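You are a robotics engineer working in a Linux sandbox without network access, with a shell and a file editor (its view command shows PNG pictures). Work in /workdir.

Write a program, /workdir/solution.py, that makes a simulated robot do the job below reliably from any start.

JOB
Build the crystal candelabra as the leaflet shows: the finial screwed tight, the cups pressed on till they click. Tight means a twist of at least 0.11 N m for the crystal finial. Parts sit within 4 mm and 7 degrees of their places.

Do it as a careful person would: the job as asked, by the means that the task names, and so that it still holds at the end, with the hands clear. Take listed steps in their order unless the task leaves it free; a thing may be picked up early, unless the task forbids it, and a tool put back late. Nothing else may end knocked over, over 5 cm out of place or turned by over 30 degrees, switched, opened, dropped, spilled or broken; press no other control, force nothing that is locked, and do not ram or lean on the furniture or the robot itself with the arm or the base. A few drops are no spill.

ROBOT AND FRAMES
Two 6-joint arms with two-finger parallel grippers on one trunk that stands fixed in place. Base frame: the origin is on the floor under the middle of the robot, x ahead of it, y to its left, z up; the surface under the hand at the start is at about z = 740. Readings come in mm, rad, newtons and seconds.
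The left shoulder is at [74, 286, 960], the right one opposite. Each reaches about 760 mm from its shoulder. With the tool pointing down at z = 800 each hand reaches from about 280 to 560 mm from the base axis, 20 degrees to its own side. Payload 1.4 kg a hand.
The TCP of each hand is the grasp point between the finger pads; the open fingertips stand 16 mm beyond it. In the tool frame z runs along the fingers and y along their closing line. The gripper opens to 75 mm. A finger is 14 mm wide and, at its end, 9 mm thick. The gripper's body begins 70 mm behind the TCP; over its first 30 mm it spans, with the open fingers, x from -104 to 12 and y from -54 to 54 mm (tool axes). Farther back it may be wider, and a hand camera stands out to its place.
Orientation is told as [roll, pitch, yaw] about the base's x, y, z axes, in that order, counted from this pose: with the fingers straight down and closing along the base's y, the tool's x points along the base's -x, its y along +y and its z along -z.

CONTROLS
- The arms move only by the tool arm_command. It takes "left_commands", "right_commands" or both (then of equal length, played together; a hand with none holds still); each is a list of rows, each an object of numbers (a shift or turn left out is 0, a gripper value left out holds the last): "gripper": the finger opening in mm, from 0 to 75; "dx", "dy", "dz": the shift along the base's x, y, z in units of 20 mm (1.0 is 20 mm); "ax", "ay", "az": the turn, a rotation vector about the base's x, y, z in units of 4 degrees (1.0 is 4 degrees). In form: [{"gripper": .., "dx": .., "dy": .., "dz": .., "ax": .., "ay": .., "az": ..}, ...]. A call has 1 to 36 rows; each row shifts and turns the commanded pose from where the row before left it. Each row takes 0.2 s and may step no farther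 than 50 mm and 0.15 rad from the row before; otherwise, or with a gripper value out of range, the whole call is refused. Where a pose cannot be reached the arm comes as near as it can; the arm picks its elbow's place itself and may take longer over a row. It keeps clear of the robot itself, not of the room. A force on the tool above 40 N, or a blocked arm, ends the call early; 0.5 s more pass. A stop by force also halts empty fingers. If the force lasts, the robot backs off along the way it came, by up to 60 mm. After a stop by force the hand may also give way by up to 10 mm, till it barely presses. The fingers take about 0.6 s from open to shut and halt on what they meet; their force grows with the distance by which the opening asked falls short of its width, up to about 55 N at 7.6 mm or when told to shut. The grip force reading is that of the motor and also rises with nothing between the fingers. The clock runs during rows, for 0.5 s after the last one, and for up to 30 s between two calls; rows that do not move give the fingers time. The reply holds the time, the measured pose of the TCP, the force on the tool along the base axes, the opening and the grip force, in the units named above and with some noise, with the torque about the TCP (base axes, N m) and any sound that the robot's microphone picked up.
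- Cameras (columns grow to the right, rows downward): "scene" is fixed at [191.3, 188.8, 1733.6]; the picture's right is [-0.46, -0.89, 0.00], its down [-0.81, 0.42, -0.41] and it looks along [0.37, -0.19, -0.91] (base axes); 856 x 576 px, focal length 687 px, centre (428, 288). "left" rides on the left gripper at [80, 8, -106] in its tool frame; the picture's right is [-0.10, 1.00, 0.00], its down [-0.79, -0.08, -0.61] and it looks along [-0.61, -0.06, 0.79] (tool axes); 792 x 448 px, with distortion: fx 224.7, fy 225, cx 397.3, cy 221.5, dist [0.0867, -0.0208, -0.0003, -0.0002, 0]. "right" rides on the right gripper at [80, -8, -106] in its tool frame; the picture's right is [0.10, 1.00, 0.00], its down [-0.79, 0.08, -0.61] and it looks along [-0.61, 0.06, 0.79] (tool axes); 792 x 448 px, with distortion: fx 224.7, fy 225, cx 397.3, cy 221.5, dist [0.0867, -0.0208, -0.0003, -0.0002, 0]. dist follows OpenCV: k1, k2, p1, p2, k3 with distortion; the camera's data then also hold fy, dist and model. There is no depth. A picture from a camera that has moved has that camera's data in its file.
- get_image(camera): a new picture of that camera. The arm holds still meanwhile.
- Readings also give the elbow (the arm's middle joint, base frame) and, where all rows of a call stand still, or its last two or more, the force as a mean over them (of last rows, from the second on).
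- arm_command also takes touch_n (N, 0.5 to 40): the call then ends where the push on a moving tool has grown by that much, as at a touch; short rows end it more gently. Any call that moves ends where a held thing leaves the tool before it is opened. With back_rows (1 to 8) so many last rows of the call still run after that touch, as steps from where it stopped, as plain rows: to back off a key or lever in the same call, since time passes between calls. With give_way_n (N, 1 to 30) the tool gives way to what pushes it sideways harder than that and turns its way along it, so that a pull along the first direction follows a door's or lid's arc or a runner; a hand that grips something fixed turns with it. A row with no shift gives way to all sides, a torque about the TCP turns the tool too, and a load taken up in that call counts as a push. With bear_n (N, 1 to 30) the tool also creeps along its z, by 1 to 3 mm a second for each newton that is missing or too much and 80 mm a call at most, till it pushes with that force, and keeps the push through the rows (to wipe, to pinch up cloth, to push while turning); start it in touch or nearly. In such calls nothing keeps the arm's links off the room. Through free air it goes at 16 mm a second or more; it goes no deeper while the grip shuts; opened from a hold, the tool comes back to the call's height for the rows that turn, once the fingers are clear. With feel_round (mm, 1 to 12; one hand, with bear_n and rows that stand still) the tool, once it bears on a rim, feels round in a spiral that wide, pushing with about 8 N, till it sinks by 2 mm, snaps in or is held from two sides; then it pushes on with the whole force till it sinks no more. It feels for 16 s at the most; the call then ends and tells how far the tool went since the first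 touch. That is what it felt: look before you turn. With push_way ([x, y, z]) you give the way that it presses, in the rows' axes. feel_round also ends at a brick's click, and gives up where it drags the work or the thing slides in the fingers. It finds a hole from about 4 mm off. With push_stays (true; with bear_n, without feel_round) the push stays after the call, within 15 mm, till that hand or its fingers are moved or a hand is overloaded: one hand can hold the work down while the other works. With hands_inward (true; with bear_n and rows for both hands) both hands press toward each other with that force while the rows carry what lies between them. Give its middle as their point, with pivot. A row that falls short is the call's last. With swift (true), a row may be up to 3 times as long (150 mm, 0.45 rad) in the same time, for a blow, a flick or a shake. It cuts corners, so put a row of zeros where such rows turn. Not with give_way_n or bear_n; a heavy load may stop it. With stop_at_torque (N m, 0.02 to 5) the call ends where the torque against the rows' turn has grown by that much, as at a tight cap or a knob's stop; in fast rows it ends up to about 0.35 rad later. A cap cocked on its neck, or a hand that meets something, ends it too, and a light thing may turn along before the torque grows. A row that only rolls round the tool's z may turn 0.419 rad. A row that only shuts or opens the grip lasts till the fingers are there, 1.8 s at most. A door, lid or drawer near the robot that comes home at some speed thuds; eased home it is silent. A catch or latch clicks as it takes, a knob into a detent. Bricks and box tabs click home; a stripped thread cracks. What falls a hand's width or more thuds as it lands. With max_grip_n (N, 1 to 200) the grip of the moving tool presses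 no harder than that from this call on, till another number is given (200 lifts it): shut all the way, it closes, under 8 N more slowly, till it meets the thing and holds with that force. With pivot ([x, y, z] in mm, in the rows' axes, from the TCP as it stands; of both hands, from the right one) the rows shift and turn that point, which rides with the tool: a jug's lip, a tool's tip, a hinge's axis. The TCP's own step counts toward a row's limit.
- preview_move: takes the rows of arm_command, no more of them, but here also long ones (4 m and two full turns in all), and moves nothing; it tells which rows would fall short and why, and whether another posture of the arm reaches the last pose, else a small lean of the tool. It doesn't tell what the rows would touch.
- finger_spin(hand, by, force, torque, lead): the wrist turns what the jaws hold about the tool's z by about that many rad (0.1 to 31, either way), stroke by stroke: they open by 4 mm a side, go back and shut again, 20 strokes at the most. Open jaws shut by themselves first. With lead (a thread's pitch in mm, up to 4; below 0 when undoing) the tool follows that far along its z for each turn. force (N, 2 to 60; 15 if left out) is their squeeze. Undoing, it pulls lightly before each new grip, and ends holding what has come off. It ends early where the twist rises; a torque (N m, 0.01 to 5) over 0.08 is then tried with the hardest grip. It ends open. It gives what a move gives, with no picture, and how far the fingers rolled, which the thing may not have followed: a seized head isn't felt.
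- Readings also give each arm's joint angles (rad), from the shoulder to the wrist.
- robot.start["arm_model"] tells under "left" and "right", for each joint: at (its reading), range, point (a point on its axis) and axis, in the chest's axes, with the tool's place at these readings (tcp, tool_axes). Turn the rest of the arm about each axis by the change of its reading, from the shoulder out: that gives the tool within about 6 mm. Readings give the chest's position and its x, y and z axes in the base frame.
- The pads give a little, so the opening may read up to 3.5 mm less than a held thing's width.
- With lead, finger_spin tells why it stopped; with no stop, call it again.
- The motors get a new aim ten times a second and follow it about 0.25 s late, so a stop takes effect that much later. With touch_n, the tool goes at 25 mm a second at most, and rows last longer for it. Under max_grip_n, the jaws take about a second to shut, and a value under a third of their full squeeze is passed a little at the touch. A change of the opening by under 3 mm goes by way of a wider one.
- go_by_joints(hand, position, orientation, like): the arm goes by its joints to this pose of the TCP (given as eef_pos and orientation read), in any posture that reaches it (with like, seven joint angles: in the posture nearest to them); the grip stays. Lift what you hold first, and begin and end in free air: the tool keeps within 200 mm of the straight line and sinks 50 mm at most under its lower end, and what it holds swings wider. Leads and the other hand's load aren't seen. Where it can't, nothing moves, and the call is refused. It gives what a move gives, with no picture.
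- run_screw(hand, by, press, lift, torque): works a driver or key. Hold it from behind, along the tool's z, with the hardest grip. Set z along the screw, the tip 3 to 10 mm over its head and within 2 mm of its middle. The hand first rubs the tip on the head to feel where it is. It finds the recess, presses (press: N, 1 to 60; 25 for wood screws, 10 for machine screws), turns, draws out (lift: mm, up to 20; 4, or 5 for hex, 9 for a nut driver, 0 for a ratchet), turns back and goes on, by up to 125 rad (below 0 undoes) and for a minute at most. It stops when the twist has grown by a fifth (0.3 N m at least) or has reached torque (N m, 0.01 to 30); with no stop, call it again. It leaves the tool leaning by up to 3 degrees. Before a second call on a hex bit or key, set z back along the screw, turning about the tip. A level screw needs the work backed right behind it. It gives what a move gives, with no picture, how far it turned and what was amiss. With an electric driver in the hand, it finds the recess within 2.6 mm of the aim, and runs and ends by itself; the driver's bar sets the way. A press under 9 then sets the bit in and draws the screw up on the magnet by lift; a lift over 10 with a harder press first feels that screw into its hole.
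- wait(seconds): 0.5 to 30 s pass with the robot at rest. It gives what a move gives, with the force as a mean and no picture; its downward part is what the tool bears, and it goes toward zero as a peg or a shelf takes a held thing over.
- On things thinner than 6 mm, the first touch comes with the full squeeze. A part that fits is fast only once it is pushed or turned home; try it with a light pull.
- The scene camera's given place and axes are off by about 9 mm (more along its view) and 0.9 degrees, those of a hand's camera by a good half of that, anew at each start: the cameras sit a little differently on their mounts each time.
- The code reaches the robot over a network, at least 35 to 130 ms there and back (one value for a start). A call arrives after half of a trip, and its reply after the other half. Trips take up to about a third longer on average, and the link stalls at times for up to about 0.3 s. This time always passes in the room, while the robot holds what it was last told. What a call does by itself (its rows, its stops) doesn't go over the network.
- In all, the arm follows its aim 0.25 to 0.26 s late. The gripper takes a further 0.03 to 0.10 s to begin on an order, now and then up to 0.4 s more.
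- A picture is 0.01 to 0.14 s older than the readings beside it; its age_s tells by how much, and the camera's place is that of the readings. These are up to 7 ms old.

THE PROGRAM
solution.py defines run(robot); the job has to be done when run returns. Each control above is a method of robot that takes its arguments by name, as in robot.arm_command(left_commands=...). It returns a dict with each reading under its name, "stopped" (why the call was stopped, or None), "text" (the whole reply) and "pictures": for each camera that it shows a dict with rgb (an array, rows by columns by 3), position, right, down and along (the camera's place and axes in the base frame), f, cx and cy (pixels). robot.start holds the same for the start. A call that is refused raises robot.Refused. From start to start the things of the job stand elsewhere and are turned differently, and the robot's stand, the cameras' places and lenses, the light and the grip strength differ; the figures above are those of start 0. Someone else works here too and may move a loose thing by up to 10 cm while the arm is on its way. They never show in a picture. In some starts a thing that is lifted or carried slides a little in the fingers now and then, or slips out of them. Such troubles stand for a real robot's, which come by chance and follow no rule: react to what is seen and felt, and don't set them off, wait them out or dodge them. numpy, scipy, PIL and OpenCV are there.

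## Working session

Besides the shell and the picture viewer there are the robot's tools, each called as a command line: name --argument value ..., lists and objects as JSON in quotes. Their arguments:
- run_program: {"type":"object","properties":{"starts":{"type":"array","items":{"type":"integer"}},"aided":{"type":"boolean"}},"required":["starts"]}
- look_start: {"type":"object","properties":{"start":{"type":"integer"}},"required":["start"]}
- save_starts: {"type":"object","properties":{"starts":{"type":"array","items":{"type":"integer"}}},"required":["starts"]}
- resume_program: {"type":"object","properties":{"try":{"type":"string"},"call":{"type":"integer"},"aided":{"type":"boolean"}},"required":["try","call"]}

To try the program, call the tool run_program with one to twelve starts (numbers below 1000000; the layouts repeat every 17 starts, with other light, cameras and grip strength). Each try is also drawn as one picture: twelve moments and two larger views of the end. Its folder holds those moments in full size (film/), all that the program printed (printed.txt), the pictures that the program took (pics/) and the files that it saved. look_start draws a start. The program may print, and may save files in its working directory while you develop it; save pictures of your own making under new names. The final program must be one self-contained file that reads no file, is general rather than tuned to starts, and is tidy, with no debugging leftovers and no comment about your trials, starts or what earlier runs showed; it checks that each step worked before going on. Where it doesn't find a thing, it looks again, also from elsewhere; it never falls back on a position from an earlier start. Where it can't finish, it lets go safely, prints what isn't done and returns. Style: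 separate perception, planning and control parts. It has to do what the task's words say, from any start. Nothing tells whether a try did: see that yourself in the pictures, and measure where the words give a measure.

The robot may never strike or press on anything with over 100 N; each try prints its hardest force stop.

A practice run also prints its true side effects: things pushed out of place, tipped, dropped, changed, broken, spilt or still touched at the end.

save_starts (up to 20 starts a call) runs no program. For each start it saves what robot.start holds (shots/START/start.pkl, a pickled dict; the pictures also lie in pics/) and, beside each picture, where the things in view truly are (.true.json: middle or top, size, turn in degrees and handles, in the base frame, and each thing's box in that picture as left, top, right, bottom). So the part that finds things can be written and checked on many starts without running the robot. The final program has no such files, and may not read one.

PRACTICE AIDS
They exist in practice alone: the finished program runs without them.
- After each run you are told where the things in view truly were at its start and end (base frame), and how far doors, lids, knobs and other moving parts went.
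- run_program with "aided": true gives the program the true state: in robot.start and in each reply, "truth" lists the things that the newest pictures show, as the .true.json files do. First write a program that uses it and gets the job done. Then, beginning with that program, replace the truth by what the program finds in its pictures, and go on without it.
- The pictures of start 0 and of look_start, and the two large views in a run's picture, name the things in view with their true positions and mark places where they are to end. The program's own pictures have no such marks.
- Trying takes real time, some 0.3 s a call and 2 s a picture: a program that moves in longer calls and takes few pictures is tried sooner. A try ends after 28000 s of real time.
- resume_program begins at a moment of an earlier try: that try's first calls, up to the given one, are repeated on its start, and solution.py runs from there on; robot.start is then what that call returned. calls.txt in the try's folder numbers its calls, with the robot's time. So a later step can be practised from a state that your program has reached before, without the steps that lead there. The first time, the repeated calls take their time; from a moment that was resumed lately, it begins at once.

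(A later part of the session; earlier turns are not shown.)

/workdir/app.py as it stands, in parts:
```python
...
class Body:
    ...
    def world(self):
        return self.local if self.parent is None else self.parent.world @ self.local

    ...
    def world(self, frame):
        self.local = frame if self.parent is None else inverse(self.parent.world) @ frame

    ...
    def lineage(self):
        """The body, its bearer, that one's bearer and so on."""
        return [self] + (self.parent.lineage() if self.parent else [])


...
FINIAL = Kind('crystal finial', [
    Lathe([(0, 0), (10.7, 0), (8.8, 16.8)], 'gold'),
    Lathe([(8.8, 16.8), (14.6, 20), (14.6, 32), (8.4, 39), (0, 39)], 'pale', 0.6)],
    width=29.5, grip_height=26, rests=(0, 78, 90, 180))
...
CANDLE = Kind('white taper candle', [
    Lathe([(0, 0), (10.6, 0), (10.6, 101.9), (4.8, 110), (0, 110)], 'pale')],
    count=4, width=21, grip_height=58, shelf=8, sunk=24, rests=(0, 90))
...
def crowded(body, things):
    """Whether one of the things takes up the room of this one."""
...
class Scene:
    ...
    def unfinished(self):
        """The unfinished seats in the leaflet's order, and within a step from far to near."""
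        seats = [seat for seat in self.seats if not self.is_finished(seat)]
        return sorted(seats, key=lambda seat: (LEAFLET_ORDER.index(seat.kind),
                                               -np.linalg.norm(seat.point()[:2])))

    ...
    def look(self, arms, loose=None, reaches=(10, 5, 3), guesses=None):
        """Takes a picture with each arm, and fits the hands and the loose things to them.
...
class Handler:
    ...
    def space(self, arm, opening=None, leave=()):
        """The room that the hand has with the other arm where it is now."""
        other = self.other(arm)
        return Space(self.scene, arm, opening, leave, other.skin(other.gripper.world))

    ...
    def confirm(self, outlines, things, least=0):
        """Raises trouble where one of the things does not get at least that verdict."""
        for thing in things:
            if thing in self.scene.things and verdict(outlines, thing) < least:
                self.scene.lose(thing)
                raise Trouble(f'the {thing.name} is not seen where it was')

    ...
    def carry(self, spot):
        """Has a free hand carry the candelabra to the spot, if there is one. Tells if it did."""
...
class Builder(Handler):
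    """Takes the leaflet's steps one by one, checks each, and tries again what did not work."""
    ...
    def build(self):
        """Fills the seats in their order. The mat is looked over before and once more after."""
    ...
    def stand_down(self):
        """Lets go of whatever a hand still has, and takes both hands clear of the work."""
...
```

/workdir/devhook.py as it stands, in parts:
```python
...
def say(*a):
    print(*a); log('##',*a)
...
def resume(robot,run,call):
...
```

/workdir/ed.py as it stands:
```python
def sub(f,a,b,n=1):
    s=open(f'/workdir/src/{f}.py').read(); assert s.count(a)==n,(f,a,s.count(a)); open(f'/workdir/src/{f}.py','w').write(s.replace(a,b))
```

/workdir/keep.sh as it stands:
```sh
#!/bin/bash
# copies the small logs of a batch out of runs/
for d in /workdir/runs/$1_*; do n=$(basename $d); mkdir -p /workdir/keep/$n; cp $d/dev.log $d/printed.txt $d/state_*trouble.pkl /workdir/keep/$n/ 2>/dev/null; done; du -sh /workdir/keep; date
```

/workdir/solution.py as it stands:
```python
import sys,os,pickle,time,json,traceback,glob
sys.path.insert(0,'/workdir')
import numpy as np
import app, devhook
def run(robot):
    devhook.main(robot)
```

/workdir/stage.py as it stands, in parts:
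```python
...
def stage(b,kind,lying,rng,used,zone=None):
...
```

```bash
cd /workdir; cat > /tmp/e1.py <<'EOF'
from ed import sub
sub('70_job', """        self.confirm(outlines, [part], least=1)

    def plan_taking""", """        self.confirm(outlines, [part], least=part is not self.scene.foot)

    def plan_taking""")
sub('70_job', """        self.confirm(self.scene.look([arm], loose, (16, 8, 3)), [foot], least=1)
""", """        self.confirm(self.scene.look([arm], loose, (16, 8, 3)), list(loose))
""")
sub('70_job', "space = self.space(arm, grip, leave=self.scene.things)", "space = self.space(arm, grip, leave=self.scene.kit)")
sub('38_scene', """    @property
    def level(self):""", """    @property
    def is_capped(self):
        \"\"\"Whether the finial is tight, so that the candelabra is one piece.\"\"\"
        return any(thing.kind is FINIAL and thing.fixed for thing in self.kit)

    @property
    def obstacles(self):
        \"\"\"The things to keep clear of. A capped candelabra counts even while it is sought.\"\"\"
        missing = set(self.missing) - ({self.foot, self.crown} if self.is_capped else set())
        return [thing for thing in self.kit if missing.isdisjoint(thing.lineage())]

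    @property
    def level(self):""")
sub('50_plan', """        for thing in scene.things:
            if thing.parent is arm.gripper and thing not in leave:""", """        for thing in scene.obstacles:
            if thing.parent is arm.gripper and thing not in leave:""")
sub('50_plan', """    if (np.linalg.norm(shift) < 15 or any(crowded(body, loose) for body in way)
            or not any(thing.kind is FINIAL and thing.fixed for thing in scene.things)):
        return None""", """    if (not scene.is_capped or scene.crown not in scene.things or np.linalg.norm(shift) < 15
            or any(crowded(body, loose) for body in way)):
        return None""")
EOF
PYTHONPATH=/workdir python3 /tmp/e1.py; python3 build.py dev; awk 'length>100' app.py; grep -n "def rest_on" -A10 src/10_geometry.py; grep -n "fixed" src/*.py; ls runs | tail -8; ls runs/042_start600 | head -50
```

```text
311:    def rest_on(self, parent, local=None):
312-        """Hands the body over to a new bearer, in its present pose unless one is given."""
313-        world = self.world
314-        self.parent = parent
315-        self.world = world if local is None else parent.world @ local
316-
317-    def lineage(self):
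318-        """The body, its bearer, that one's bearer and so on."""
319-        return [self] + (self.parent.lineage() if self.parent else [])
320-
321-
src/10_geometry.py:291:    It is fixed if it can't come off that body any more.
src/10_geometry.py:296:        self.doubt, self.fixed = np.zeros(6), False
src/38_scene.py:49:        return any(thing.kind is FINIAL and thing.fixed for thing in self.kit)
src/38_scene.py:85:        return part is not None and (part.fixed or seat.kind not in (FINIAL, CUP))
src/38_scene.py:225:            if thing in self.things and not (thing.fixed or threaded or is_held(thing)):
src/70_job.py:284:            part.fixed = True
src/70_job.py:441:                part.fixed = True
src/70_job.py:467:                part.fixed = True
src/70_job.py:495:        if self.observe(part, 1.5) < 1 and not part.fixed:
041_start6008
041_start6009
041_start6010
041_start6011
042_start600
042_start601
042_start602
042_start603
calls.txt
dev.log
film
film.png
looks
pics
printed.txt
replies.pkl
solution.py
state_100_spacer.pkl
state_131_bead.pkl
state_158_crown.pkl
state_362_finial.pkl
state_396_drop.pkl
state_423_drop.pkl
state_453_drop.pkl
state_479_drop.pkl
state_510_cup.pkl
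state_546_cup.pkl
state_579_carry.pkl
state_579_cup.pkl
state_586_trouble.pkl
state_646_carry.pkl
state_666_cup.pkl
state_674_carry.pkl
state_695_candle.pkl
state_704_carry.pkl
state_71_bead.pkl
state_724_candle.pkl
state_733_carry.pkl
state_753_candle.pkl
state_753_carry.pkl
state_760_trouble.pkl
state_804_carry.pkl
state_826_candle.pkl
state_840_carry.pkl
state_842_end.pkl
```

```bash
cd /workdir; ls runs/042_*/state_579*; cat >> stage.py <<'EOF'

def go_on(robot,run,call,forced=()):
    b=resume(robot,run,call); Builder.get_bearings=lambda self:None; rng=np.random.default_rng(call)
    inner=Builder.fetch; forced=list(forced)
    def fetch(self,seat):
        key=(seat.kind,sum(s.kind is seat.kind for s in self.scene.unfinished()))
        if key in forced:
            forced.remove(key); say('FORCED CARRY',seat.kind.name); self.carry(self.scene.foot.position+self.scene.mat.world[:3,1]*rng.uniform(110,230))
        return inner(self,seat)
    Builder.fetch=fetch
    try: b.build()
    except Impasse as i: say(f'Stopping: {i}.')
    b.stand_down()
    left=[s.kind.name for s in b.scene.unfinished()]; say('Not done: '+', '.join(left) if left else 'The candelabra is built.')
EOF
cat > plan.py <<'EOF'
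from devhook import *
import stage
def go(robot):
    stage.go_on(robot,42,579,[(CANDLE,1)])
EOF
sed -n 578,582p runs/042_start600/calls.txt | cut -c1-200
```

```text
runs/042_start600/state_579_carry.pkl
runs/042_start600/state_579_cup.pkl
578 1014.1 s get_image
579 1014.3 s get_image
580 1045.7 s arm_command
581 1047.1 s arm_command
582 1049.0 s arm_command
```

resume_program --try "042_start600" --call 579 --aided true

```text
start 600: the program ran to its end; ended at 2161 s after 492 calls; force stops 0; side effects: none; picture: runs/043_start600/film.png
truly, at the start (base frame, mm): candelabra foot middle [495.0, -5.0, 838.0], turned -90.0 degrees; crystal ball bead middle [390.0, 295.0, 765.0], turned -90.0 degrees; rhinestone spacer middle [390.0, 220.0, 754.0], turned -90.0 degrees; pink barrel bead middle [390.0, 150.0, 770.0], turned -90.0 degrees; candelabra crown middle [540.0, 230.0, 770.0], turned -45.0 degrees; pink crystal drop middle [535.0, -150.0, 797.0], turned -90.0 degrees; white taper candle middle [610.0, -150.0, 811.0], turned -90.0 degrees; pink crystal drop middle [535.0, -205.0, 797.0], turned -90.0 degrees; white taper candle middle [610.0, -205.0, 811.0], turned -90.0 degrees; pink crystal drop middle [535.0, -260.0, 797.0], turned -90.0 degrees; white taper candle middle [610.0, -260.0, 811.0], turned -90.0 degrees; pink crystal drop middle [535.0, -315.0, 797.0], turned -90.0 degrees; white taper candle middle [610.0, -315.0, 811.0], turned -90.0 degrees; crystal finial middle [383.0, -230.0, 767.0], turned 180.0 degrees; candle cup middle [455.0, -150.0, 764.0], turned 180.0 degrees; candle cup middle [455.0, -205.0, 764.0], turned 180.0 degrees
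truly, at the end (base frame, mm): candelabra foot middle [493.0, 6.0, 838.0], turned -96.0 degrees; crystal ball bead middle [493.0, 6.0, 799.0], turned -117.0 degrees; rhinestone spacer middle [493.0, 7.0, 822.0], turned -91.0 degrees; pink barrel bead middle [493.0, 7.0, 851.0], turned -105.0 degrees; candelabra crown middle [493.0, 7.0, 894.0], turned -95.0 degrees; pink crystal drop middle [542.0, 46.0, 883.0], turned -56.0 degrees; white taper candle middle [215.0, -14.0, 56.0], turned 3.0 degrees; pink crystal drop middle [533.0, -43.0, 883.0], turned -42.0 degrees; white taper candle middle [482.0, -133.0, 759.0], turned -85.0 degrees; pink crystal drop middle [455.0, 54.0, 883.0], turned -64.0 degrees; white taper candle middle [426.0, -25.0, 770.0], turned -56.0 degrees; pink crystal drop middle [444.0, -34.0, 883.0], turned -70.0 degrees; white taper candle middle [544.0, -94.0, 759.0], turned -135.0 degrees; crystal finial middle [493.0, 6.0, 936.0], turned 150.0 degrees; candle cup middle [408.0, 14.0, 915.0], turned -112.0 degrees; candle cup middle [670.0, -32.0, 756.0], turned -120.0 degrees
A step did not work: the left hand does not get its load off the mat.
NIP candle cup [ 526. -108.] lean 0 r [-8. 55.] roll 30 skew 30
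set down candle cup held at 56
A step did not work: the white taper candle is not seen in its place.
A step did not work: the white taper candle is not seen in its place.
A step did not work: the white taper candle is not seen in its place.
A step did not work: the white taper candle is not seen in its place.
NIP white taper candle [461. -54.] lean 90 r [15. 35.] roll 0 skew 0
set down white taper candle held at -56
A step did not work: the white taper candle does not enter.
A step did not work: the right hand does not get to its place.
A step did not work: the right hand does not get to its place.
A step did not work: the right hand does not get to its place.
set down white taper candle held at 84
NIP white taper candle [ 431. -254.] lean 90 r [ 7. -0.] roll 0 skew 0
set down white taper candle held at -91
A step did not work: the white taper candle is not seen in its place.
Stopping: too many steps did not work.
Not done: white taper candle, white taper candle, white taper candle, white taper candle
checkpoint end call 1071 t 2160.5 real 2412
```

```bash
cd /workdir; ./keep.sh 043; grep -n "^##" runs/043_start600/dev.log | cut -c1-220 | head -70; sed -n 1,45p runs/043_start600/dev.log | cut -c1-250
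```

```text
22M	/workdir/keep
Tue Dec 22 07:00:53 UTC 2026
4:## pick foot [496.1   3.4 743.9] lean 0 left [-45.8  34.5]
13:## convey left [ -4.9 101.7  -0. ] [-46.3  34.5]
28:## A step did not work: the left hand does not get its load off the mat.
31:## NIP candle cup [ 526. -108.] lean 0 r [-8. 55.] roll 30 skew 30
33:## pick candle cup [ 526.3 -108.2  743.9] lean 0 right [-8.6 54.3]
43:## set down candle cup held at 56
73:## stock [] [('cup', [393.0, -263.0, 744.0], 0)]
75:## pick candle cup [ 392.7 -262.7  743.9] lean 0 right [-17.4  30. ]
103:## enter
108:## entered [-1.1 -1.4 -4. ]
119:## cup r t30 c659 1208s in4
121:## pick white taper candle [ 632.2 -163.6  751.8] lean 1 right [-10.7  50.7]
150:## enter
157:## entered [-1.8 -0.7 -7.7]
166:## A step did not work: the white taper candle is not seen in its place.
184:## stock ['white taper candle'] []
202:## stock ['white taper candle'] []
221:## stock [] [('candle', [651.0, 181.0, 746.0], 90)]
223:## pick white taper candle [ 632.9 -219.8  752. ] lean 1 right [-16.6  55.9]
250:## enter
256:## entered [-0.1  0.3 -4.6]
266:## A step did not work: the white taper candle is not seen in its place.
284:## stock [] [('candle', [431.0, -72.0, 754.0], 90)]
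286:## pick white taper candle [ 631.9 -275.1  752.1] lean 1 right [-9.9 51.2]
314:## enter
320:## entered [ 0.1  0.4 -3.9]
330:## A step did not work: the white taper candle is not seen in its place.
355:## stock ['white taper candle'] []
375:## stock [] [('candle', [657.0, -44.0, 746.0], 90)]
377:## pick white taper candle [ 631.4 -330.3  752.1] lean 1 right [-15.5  51.1]
406:## enter
413:## entered [ 0.2 -0.2 -5.4]
423:## A step did not work: the white taper candle is not seen in its place.
445:## stock [] [('candle', [435.0, -113.0, 754.0], 90)]
446:## NIP white taper candle [461. -54.] lean 90 r [15. 35.] roll 0 skew 0
448:## pick white taper candle [461.  -53.7 754.5] lean 90 right [15.  34.9]
464:## set down white taper candle held at -56
493:## stock ['white taper candle'] []
512:## stock [] [('candle', [364.0, -321.0, 754.0], 90)]
514:## pick white taper candle [ 363.5 -321.3  754.5] lean 90 right [ 73.6 -10.6]
541:## enter
575:## A step did not work: the white taper candle does not enter.
593:## A step did not work: the right hand does not get to its place.
612:## stock [] []
630:## A step did not work: the right hand does not get to its place.
648:## A step did not work: the right hand does not get to its place.
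651:## set down white taper candle held at 84
687:## stock [] [('candle', [431.0, -254.0, 754.0], 90)]
688:## NIP white taper candle [ 431. -254.] lean 90 r [ 7. -0.] roll 0 skew 0
690:## pick white taper candle [ 431.4 -254.4  754.5] lean 90 right [7.4 0.8]
700:## set down white taper candle held at -91
729:## stock [] [('candle', [383.0, -329.0, 754.0], 90)]
731:## pick white taper candle [ 383.4 -328.5  754.5] lean 90 right [ 85.1 -20.2]
759:## enter
766:## entered [ 0.2  0.7 -4.8]
775:## A step did not work: the white taper candle is not seen in its place.
776:## Stopping: too many steps did not work.
781:## Not done: white taper candle, white taper candle, white taper candle, white taper candle
782:## checkpoint end call 1071 t 2160.5 real 2412
580 t1042.0 r n9 d[-139.7 -233.1   36.7   -1.4    2.   -21.2] at[ 332.4 -323.6 1013.3] lag[ 4.  -1.7  1.  -0.9 -0.6  0.2] F[2.6, -0.1, 0.3] T[-0.04, -0.04, -0.03] w41.2 g0.0   
581 t1043.4 l n1 d[0. 0. 0. 0. 0. 0.] at[357.3  28.1 990.9] lag[-0.3  0.5  0.9  0.2 -0.1  0.4] F[1.7, -2.1, 1.2] T[0.0, 0.08, 0.01] w49.6 g0.1   
582 t1045.3 l n6 d[137.3 -25.   12.   -0.1   0.1  -4.3] at[ 494.     3.  1004.2] lag[-0.9  0.5  2.2  0.2 -0.4  0.6] F[-4.3, 2.2, -2.5] T[0.0, -0.02, 0.01] w49.6 g0.1   
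## pick foot [496.1   3.4 743.9] lean 0 left [-45.8  34.5]
  LOOK 1 cpu0.8 l q0.51/1029 d[ 2.8  0.9 -1.2 -0.4 -0.6 -1.7]
     LOW foot@499,5:0.23/18 cup@512,89:0.30/88 cup@583,-7:0.26/73
     foot 0.33/18 moved[ 3.1  2.  -0.   0.   0.   0. ] +-[0.4 0.5 0.  0.  0.  0. ] at[499.2   5.4 743.9] lean0.2 [([497.0, 1.0, 838.0], -98.0, 0)]
584 t1048.2 l n6 d[  2.8   0.7 -42.3  -0.4  -0.7   1.2] at[497.    3.8 957.3] lag[-0.7  0.6 -2.4  0.5  0.1  0.7] F[1.4, -1.3, 0.5] T[0.02, 0.05, -0.01] w49.6 g0.0   
585 t1049.2 l n2 d[-1.4 -2.2 -5.1  0.3  0.5 -0.3] at[496.5   2.  957.6] lag[ 0.2  0.9  2.9  0.1 -0.5  0.7] F[0.6, 0.2, -0.5] T[0.06, 0.03, 0.0] w49.6 g0.1   
586 t1050.2 l n2 d[-0.6  0.1 -3.1  0.2  0.3 -0. ] at[496.2   2.5 954.3] lag[ 0.5  1.3  2.7  0.1 -0.5  0.5] F[1.6, -0.9, 0.3] T[-0.04, -0.05, 0.02] w49.6 g0.0   
587 t1051.3 l n2 d[ 0.  -0.  -3.   0.2  0.3 -0. ] at[496.1   2.1 952.1] lag[ 0.3  1.   3.5  0.1 -0.7  0.4] F[1.2, 0.1, -0.8] T[0.02, -0.02, 0.01] w49.6 g0.1   
588 t1053.2 l n1 d[0. 0. 0. 0. 0. 0.] at[494.5   1.3 950.8] lag[-1.3  0.2  2.2  0.1 -0.2  0.2] F[1.5, -0.7, 1.0] T[0.07, 0.03, -0.03] w28.7 g34.6 {'max_grip_n': 40.0}  
## convey left [ -4.9 101.7  -0. ] [-46.3  34.5]
589 t1055.2 l n7 d[ 5.  -4.8 36.7 -1.9 -2.8  0.4] at[493.6   1.5 952.6] lag[ -7.1   5.1 -32.7   2.8   3.7   0.5] F[1.1, -0.1, -8.2] T[-0.19, 0.01, -0.02] w28.4 g34.4   
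590 t1056.2 l n2 d[ 2.2 -1.1 11.8 -1.1 -1.5 -0.4] at[493.9   2.  953.5] lag[ -9.1   6.7 -43.6   3.9   5.4   0.7] F[1.6, -2.0, -9.2] T[-0.13, -0.04, 0.03] w28.4 g33.9   
591 t1057.1 l n1 d[ 3.8 -1.7  6.8 -0.9 -1.3  0. ] at[493.7   1.4 954.4] lag[-13.    7.8 -49.5   4.7   6.5   0.6] F[6.8, -4.1, -8.1] T[-0.1, 0.04, 0.01] w28.4 g34.6   
592 t1058.0 l n1 d[ 1.5 -2.2  6.6 -0.7 -1.  -0.1] at[493.6   3.3 954.8] lag[-14.7  11.8 -55.7   5.5   7.7   1. ] F[4.8, -4.9, -9.2] T[-0.01, 0.02, 0.03] w28.4 g34.4   
593 t1058.8 l n1 d[ 3.3 -0.5  6.  -0.8 -1.1  0.1] at[493.2   4.4 954.9] lag[-18.4  13.4 -61.6   6.3   9.    0.8] F[5.8, -4.3, -7.8] T[0.12, 0.11, 0.01] w28.4 g33.9   
594 t1059.7 l n1 d[ 2.2 -3.   6.7 -0.9 -1.2 -0.2] at[492.5   3.4 955. ] lag[-21.3  15.4 -68.2   7.2  10.2   0.9] F[1.3, -0.7, -11.9] T[-0.05, -0.02, 0.05] w28.4 g33.9   
595 t1060.5 l n1 d[ 0.7 -2.7  7.  -0.7 -1.  -0.2] at[491.8   2.1 954.9] lag[-22.6  16.8 -75.3   8.   11.1   1. ] F[-2.9, 1.5, -15.1] T[-0.01, -0.04, -0.01] w28.4 g33.6   
596 t1061.4 l n1 d[ 2.4 -0.5  6.5 -0.7 -1.   0.1] at[490.5   3.3 954.8] lag[-26.3  18.5 -81.8   8.9  12.5   0.9] F[-6.9, 4.7, -16.1] T[-0.07, -0.04, -0.04] w28.4 g34.2   
597 t1062.2 l n1 d[ 2.4 -0.6  6.2 -0.7 -1.   0. ] at[492.6   4.5 956.5] lag[-26.6  20.3 -86.4   9.4  13.2   1.2] F[-0.2, 0.1, -13.8] T[0.01, 0.05, 0.05] w28.3 g34.3   
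598 t1063.1 l n1 d[ 1.8 -0.7  6.5 -0.7 -0.9  0. ] at[493.3   4.  958.3] lag[-27.7  20.5 -91.1   9.8  14.    1.2] F[-0.5, 1.1, -14.2] T[0.03, 0.02, 0.04] w28.3 g34.0   
599 t1064.0 l n1 d[ 0.9 -1.1  5.4 -0.6 -0.8 -0.1] at[494.4   2.9 960.4] lag[-27.5  20.5 -94.3  10.2  14.3   1.1] F[6.8, -3.8, -13.0] T[0.07, 0.11, -0.06] w28.3 g33.0   
600 t1066.0 l n6 d[-27.5  20.5 -94.3  10.2  14.3   1.1] at[490.1   5.4 950.9] lag[-4.3  2.5 -9.5  1.1  1.4  0.2] F[-2.5, 2.3, -4.4] T[-0.2, 0.01, -0.01] w28.3 g33.4   
601 t1067.0 l n1 d[0. 0. 0. 0. 0. 0.] at[493.    4.  956.6] lag[-1.4  1.1 -3.8  0.7  0.7  0.2] F[-0.3, 0.2, -0.6] T[0.0, -0.01, -0.01] w49.2 g0.1   
602 t1068.7 l n5 d[-19.   21.4  37.3   0.7   0.8   0.3] at[475.9  23.8 991.2] lag[ 0.5 -0.5 -6.5  0.6  0.7  0.3] F[-0.3, -0.5, -0.8] T[0.01, 0.0, -0.02] w49.2 g0.0   
## A step did not work: the left hand does not get its load off the mat.
603 t1069.8 l n0 d[0. 0. 0. 0. 0. 0.] at[475.9  23.7 991.2] lag[ 0.5 -0.6 -6.5  0.6  0.7  0.3] F[0.0, -1.0, -0.6] T[0.03, -0.04, 0.0] w49.2 g0.0 {'seconds': 0.5}  
603 t1069.8 r n0 d[0. 0. 0. 0. 0. 0.] at[ 331.  -324.6 1013.4] lag[ 2.6 -2.7  1.1 -0.8 -0.5 -0. ] F[-1.0, -0.3, -0.3] T[-0.02, 0.03, -0.03] w41.2 g0.0 {'seconds': 0.5}  
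## NIP candle cup [ 526. -108.] lean 0 r [-8. 55.] roll 30 skew 30
604 t1093.5 r n10 d[ 134.7  205.1 -199.1   34.3  -26.5  -33.1] at[ 464.3 -121.3  814.1] lag[ 1.2 -4.5  0.9 -0.7  0.5 -0.4] F[-2.7, -1.4, 2.4] T[-0.01, 0.04, 0.02] w53.0 g0.0   
## pick candle cup [ 526.3 -108.2  743.9] lean 0 right [-8.6 54.3]
605 t1096.9 l n12 d[  13.8  128.6 -134.3   -1.6   -2.9  -36.1] at[490.4 154.  867.3] lag[ 1.2  1.   3.9  0.3 -0.6  0.6] F[0.5, 0.3, 0.2] T[0.01, 0.08, -0.01] w75.0 g0.0   
  LOOK 2 cpu2.7 l q0.63/642 d[ 3.1 -2.   0.4  0.3  0.9  0. ] r q0.50/963 d[ 0.9 -0.5  0.3 -0.2 -0.1 -0.5]
     LOW crown@495,7:0.40/397 drop@531,-44:0.15/42 drop@444,-32:0.32/72
     candle cup 0.83/20 0.66/101 moved[ 1.  -1.7 -0.   0.   0.   0. ] +-[0.5 0.2 0.  0.  0.  0. ] at[ 527.3 -109.9  743.9] lean0.0 err[0.6 0.7 0. ] true[525.0, -111.0, 764.0] tilt0 yaw-147.0
608 t1102.1 r n7 d[ 49.9   6.3 -22.3  -0.3   0.4   0.6] at[ 514.3 -113.   793.7] lag[ 1.3 -2.5  2.8 -0.6  0.  -0.4] F[-1.8, 0.0, -1.7] T[-0.01, -0.09, -0.04] w53.0 g0.1   
609 t1103.1 r n2 d[-1.8  4.4 -3.  -0.1  0.3  0.6] at[ 512.  -111.1  789.1] lag[ 0.9 -4.9  1.2 -0.9  0.3 -0.5] F[-0.5, 0.2, -0.1] T[0.03, -0.04, 0.0] w53.0 g0.0   
610 t1104.2 r n2 d[ 0.9  2.  -0.5  0.  -0.1  0.2] at[ 513.4 -108.5  789.7] lag[ 1.4 -4.3  2.3 -0.9  0.2 -0.5] F[-0.2, 0.1, 1.3] T[0.0, -0.01, 0.01] w53.0 g0.0   
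611 t1106.3 r n1 d[0. 0. 0. 0. 0. 0.] at[ 517.9 -107.9  795.1] lag[ 5.9 -3.7  7.7 -0.3 -1.3 -0.9] F[-1.8, -1.6, 2.6] T[-0.04, 0.06, -0.05] w28.1 g34.1 {'max_grip_n': 40.0}  
612 t1108.5 r n8 d[-37.8  -9.2  35.3   0.1  -1.7  -0.8] at[ 476.1 -117.2  819.5] lag[ 1.9 -3.8 -3.2 -0.9  0.9 -0.2] F[1.2, -0.3, -0.6] T[-0.02, 0.01, 0.04] w27.3 g34.5   
## set down candle cup held at 56
613 t1111.3 r n10 d[ -90.1 -142.4   22.8  -22.7   22.8  -25.2] at[ 383.2 -257.5  843.5] lag[-0.8 -1.7 -2.  -0.6  1.3  0.2] F[1.6, 0.9, -0.9] T[0.03, -0.01, 0.02] w27.3 g34.4   
  LOOK 3 cpu0.8 r q0.58/449 d[-1.3 -2.  -2.6  0.4 -0.3  0.7]
```

View /workdir/runs/043_start600/film.png

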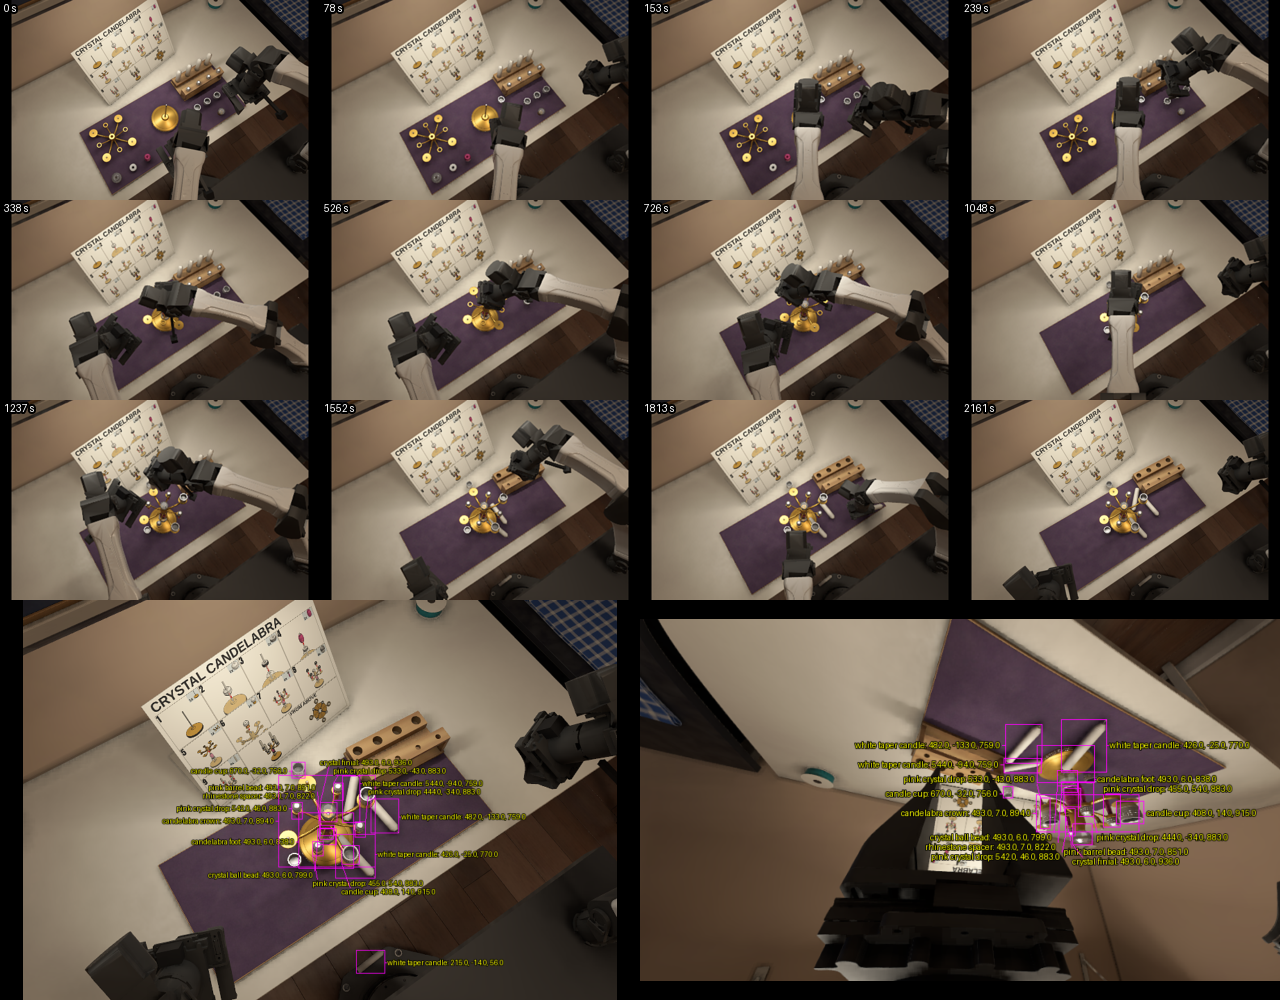

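```bash
cd /workdir; cp /tmp/solution_041.py solution.py; cmp solution.py runs/041_start6000/solution.py && echo same; uptime; nproc; ps aux --sort=-%cpu | head -5 | cut -c1-160; ls -l --time-style=full-iso runs/043_start600 | cut -c30-120 | head -30; export OMP_NUM_THREADS=1 OPENBLAS_NUM_THREADS=1; time python3 -c "
import numpy as np
a=np.random.rand(600,600)
for i in range(100): a@a
s=0
for i in range(10**7): s+=i
"; cat runs/041_start6004/printed.txt; for d in runs/037_*; do echo $d; cat $d/printed.txt | cut -c1-150; done
```

```text
same
 07:01:55 up 14:24,  0 users,  load average: 0.15, 0.21, 0.18
2
USER       PID %CPU %MEM    VSZ   RSS TTY      STAT START   TIME COMMAND
root         1  0.9  0.3  69596 14740 ?        S<Ll Dec21   8:05 /process_api --firecracker-init --addr 0.0.0.0:2024 --max-ws-buffer-size 32768 --block-local-co
root     10256  0.1  0.0      0     0 ?        I    06:59   0:00 [kdamond.0]
root      9719  0.0  0.0      0     0 ?        I    04:51   0:02 [kworker/0:0-virtio_vsock]

457 1970-01-01 00:00:00.000000000 +0000 calls.txt
108 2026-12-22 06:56:27.469421221 +0000 dev.log
096 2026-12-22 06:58:55.721426330 +0000 film
611 1970-01-01 00:00:00.000000000 +0000 film.png
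288 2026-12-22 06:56:14.205420763 +0000 looks
288 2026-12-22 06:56:12.352628869 +0000 pics
195 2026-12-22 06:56:27.469421221 +0000 printed.txt
562 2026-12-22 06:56:27.449421220 +0000 replies.pkl
155 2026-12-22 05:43:33.505915778 +0000 solution.py
604 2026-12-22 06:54:44.597417675 +0000 state_1048_carry.pkl
813 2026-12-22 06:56:18.889420925 +0000 state_1069_carry.pkl
779 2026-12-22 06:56:27.461421220 +0000 state_1071_end.pkl
641 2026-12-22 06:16:47.025339180 +0000 state_579_carry.pkl
151 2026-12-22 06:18:21.541342438 +0000 state_602_trouble.pkl
474 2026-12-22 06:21:45.805349477 +0000 state_639_carry.pkl
472 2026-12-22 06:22:42.997351448 +0000 state_659_cup.pkl
639 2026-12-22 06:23:07.281352285 +0000 state_667_carry.pkl
837 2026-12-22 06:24:02.709354196 +0000 state_689_trouble.pkl
964 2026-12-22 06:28:17.777362986 +0000 state_731_carry.pkl
169 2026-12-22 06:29:15.961364992 +0000 state_749_trouble.pkl
296 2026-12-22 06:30:58.029368509 +0000 state_767_carry.pkl
465 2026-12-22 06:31:53.057370406 +0000 state_786_trouble.pkl
623 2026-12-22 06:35:35.457378071 +0000 state_822_carry.pkl
802 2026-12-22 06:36:26.257379822 +0000 state_842_trouble.pkl
282 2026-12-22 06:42:28.997392323 +0000 state_904_carry.pkl
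283 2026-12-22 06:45:00.749397553 +0000 state_945_trouble.pkl
286 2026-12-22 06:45:09.713397862 +0000 state_947_carry.pkl
290 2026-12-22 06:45:59.145399566 +0000 state_958_trouble.pkl
282 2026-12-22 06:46:58.405401608 +0000 state_968_carry.pkl
A step did not work: the candle cup has been moved.
A step did not work: no hand can take the candle cup.
A step did not work: the fingers closed to 0.0 mm on the candle cup.
A step did not work: no hand can take the candle cup.
A step did not work: no hand can take the candle cup.
A step did not work: no hand can take the candle cup.
A step did not work: no hand can take the candle cup.
A step did not work: no hand can take the candle cup.
A step did not work: no hand can take the candle cup.
A step did not work: no hand can take the candle cup.
Stopping: too many steps did not work.
Not done: candle cup, white taper candle, white taper candle, white taper candle, white taper candle.
runs/037_start5000
A step did not work: the rhinestone spacer is not seen where it was.
The candelabra is built.
runs/037_start5001
The candelabra is built.
runs/037_start5002
A step did not work: the crystal finial has been moved.
A step did not work: the crystal finial has been moved.
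The candelabra is built.
runs/037_start5003
The candelabra is built.
runs/037_start5004
The candelabra is built.
runs/037_start5005
A step did not work: the candle cup has been moved.
The candelabra is built.
runs/037_start5006
The candelabra is built.
runs/037_start5007
The candelabra is built.
runs/037_start5008
The candelabra is built.
runs/037_start5009
A step did not work: the candle cup is not seen where it was.
A step did not work: no hand can take the candle cup.
A step did not work: no hand can take the candle cup.
A step did not work: no hand can take the candle cup.
A step did not work: the left hand stopped: left hand out of reach, approached as far as the arm can: row 9 (row 9: the arm would meet the other arm; 
A step did not work: the candle cup is not seen where it was.
A step did not work: no hand can take the candle cup.
A step did not work: no hand can take the candle cup.
A step did not work: no hand can take the candle cup.
A step did not work: the candle cup is not seen where it was.
Stopping: too many steps did not work.
Not done: candle cup, white taper candle, white taper candle, white taper candle, white taper candle.
runs/037_start5010
The candelabra is built.
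runs/037_start5011
The candelabra is built.
real	0m2.844s
user	0m2.705s
sys	0m0.061s
```

```bash
cd /workdir; for d in runs/042_*; do echo $d; ls -l --time-style=+%H:%M $d | grep -E "solution|state" | awk '{print $6,$7}' | sort | tr '\n' ' ' | sed 's/state_//g; s/.pkl//g'; echo; grep -E "STAGED|variant" $d/printed.txt; done; for d in runs/041_*; do echo $d $(ls -l --time-style=+%H:%M $d/solution.py $d/printed.txt | awk '{print $6}') $(ls -l --time-style=+%H:%M $d/pics | awk '{print $6}' | sort | sed -n '2p;$p'); done
```

```text
runs/042_start600
04:41 solution.py 04:47 71_bead 04:49 100_spacer 04:50 131_bead 04:51 158_crown 05:10 362_finial 05:11 396_drop 05:13 423_drop 05:14 453_drop 05:15 479_drop 05:16 510_cup 05:19 546_cup 05:20 579_carry 05:20 579_cup 05:21 586_trouble 05:26 646_carry 05:27 666_cup 05:27 674_carry 05:28 695_candle 05:29 704_carry 05:30 724_candle 05:30 733_carry 05:31 753_candle 05:31 753_carry 05:31 760_trouble 05:35 804_carry 05:36 826_candle 05:37 840_carry 05:37 842_end 
variant 0 candle cup False ((86, 104), (-80, -66))
STAGED candle cup [512.7 -99.1] upright
runs/042_start601
04:41 solution.py 04:46 64_bead 04:47 93_spacer 04:49 119_bead 04:50 146_crown 05:08 345_finial 05:10 376_drop 05:11 401_drop 05:12 427_drop 05:13 463_drop 05:14 467_trouble 05:15 496_cup 05:17 523_cup 05:18 550_cup 05:20 581_cup 05:21 617_candle 05:23 644_candle 05:24 674_candle 05:24 674_carry 05:24 681_trouble 05:26 712_carry 05:27 731_candle 05:29 746_carry 05:29 748_end 
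variant 2 candle cup False ((86, 104), (-80, -66))
runs/042_start602
04:41 solution.py 04:47 70_bead 04:48 99_spacer 04:49 126_bead 04:51 154_crown 05:09 360_finial 05:10 388_drop 05:12 419_drop 05:13 449_carry 05:13 449_drop 05:14 456_trouble 05:15 479_carry 05:15 485_trouble 05:18 521_carry 05:19 527_trouble 05:22 578_carry 05:22 580_end 
variant 3 pink crystal drop True ((80, 105), (-90, -55))
STAGED pink crystal drop [512.4 -91.7] lying
runs/042_start603
04:41 solution.py 04:47 65_bead 04:49 95_spacer 04:50 122_bead 04:51 151_crown 05:07 325_finial 05:09 366_drop 05:10 395_drop 05:11 426_drop 05:13 455_drop 05:14 488_cup 05:15 520_cup 05:17 547_cup 05:18 575_cup 05:19 602_candle 05:21 630_candle 05:22 659_candle 05:22 659_carry 05:22 666_trouble 05:24 689_carry 05:25 695_trouble 05:29 743_carry 05:29 749_trouble 05:32 773_carry 05:33 779_trouble 05:37 830_carry 05:37 832_end 
variant 1 white taper candle True ((85, 105), (-95, -55))
STAGED white taper candle [495.6 -99.2] lying
runs/041_start6000 03:58 03:09 00:00 00:00
runs/041_start6001 03:59 03:08 00:00 00:00
runs/041_start6002 03:56 03:08 00:00 00:00
runs/041_start6003 04:00 03:09 00:00 00:00
runs/041_start6004 04:07 03:08 00:00 00:00
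runs/041_start6005 04:01 03:09 00:00 00:00
runs/041_start6006 03:54 03:08 00:00 00:00
runs/041_start6007 03:56 03:08 00:00 00:00
runs/041_start6008 04:03 03:08 00:00 00:00
runs/041_start6009 03:58 03:09 00:00 00:00
runs/041_start6010 03:59 03:08 00:00 00:00
runs/041_start6011 04:00 03:08 00:00 00:00
```

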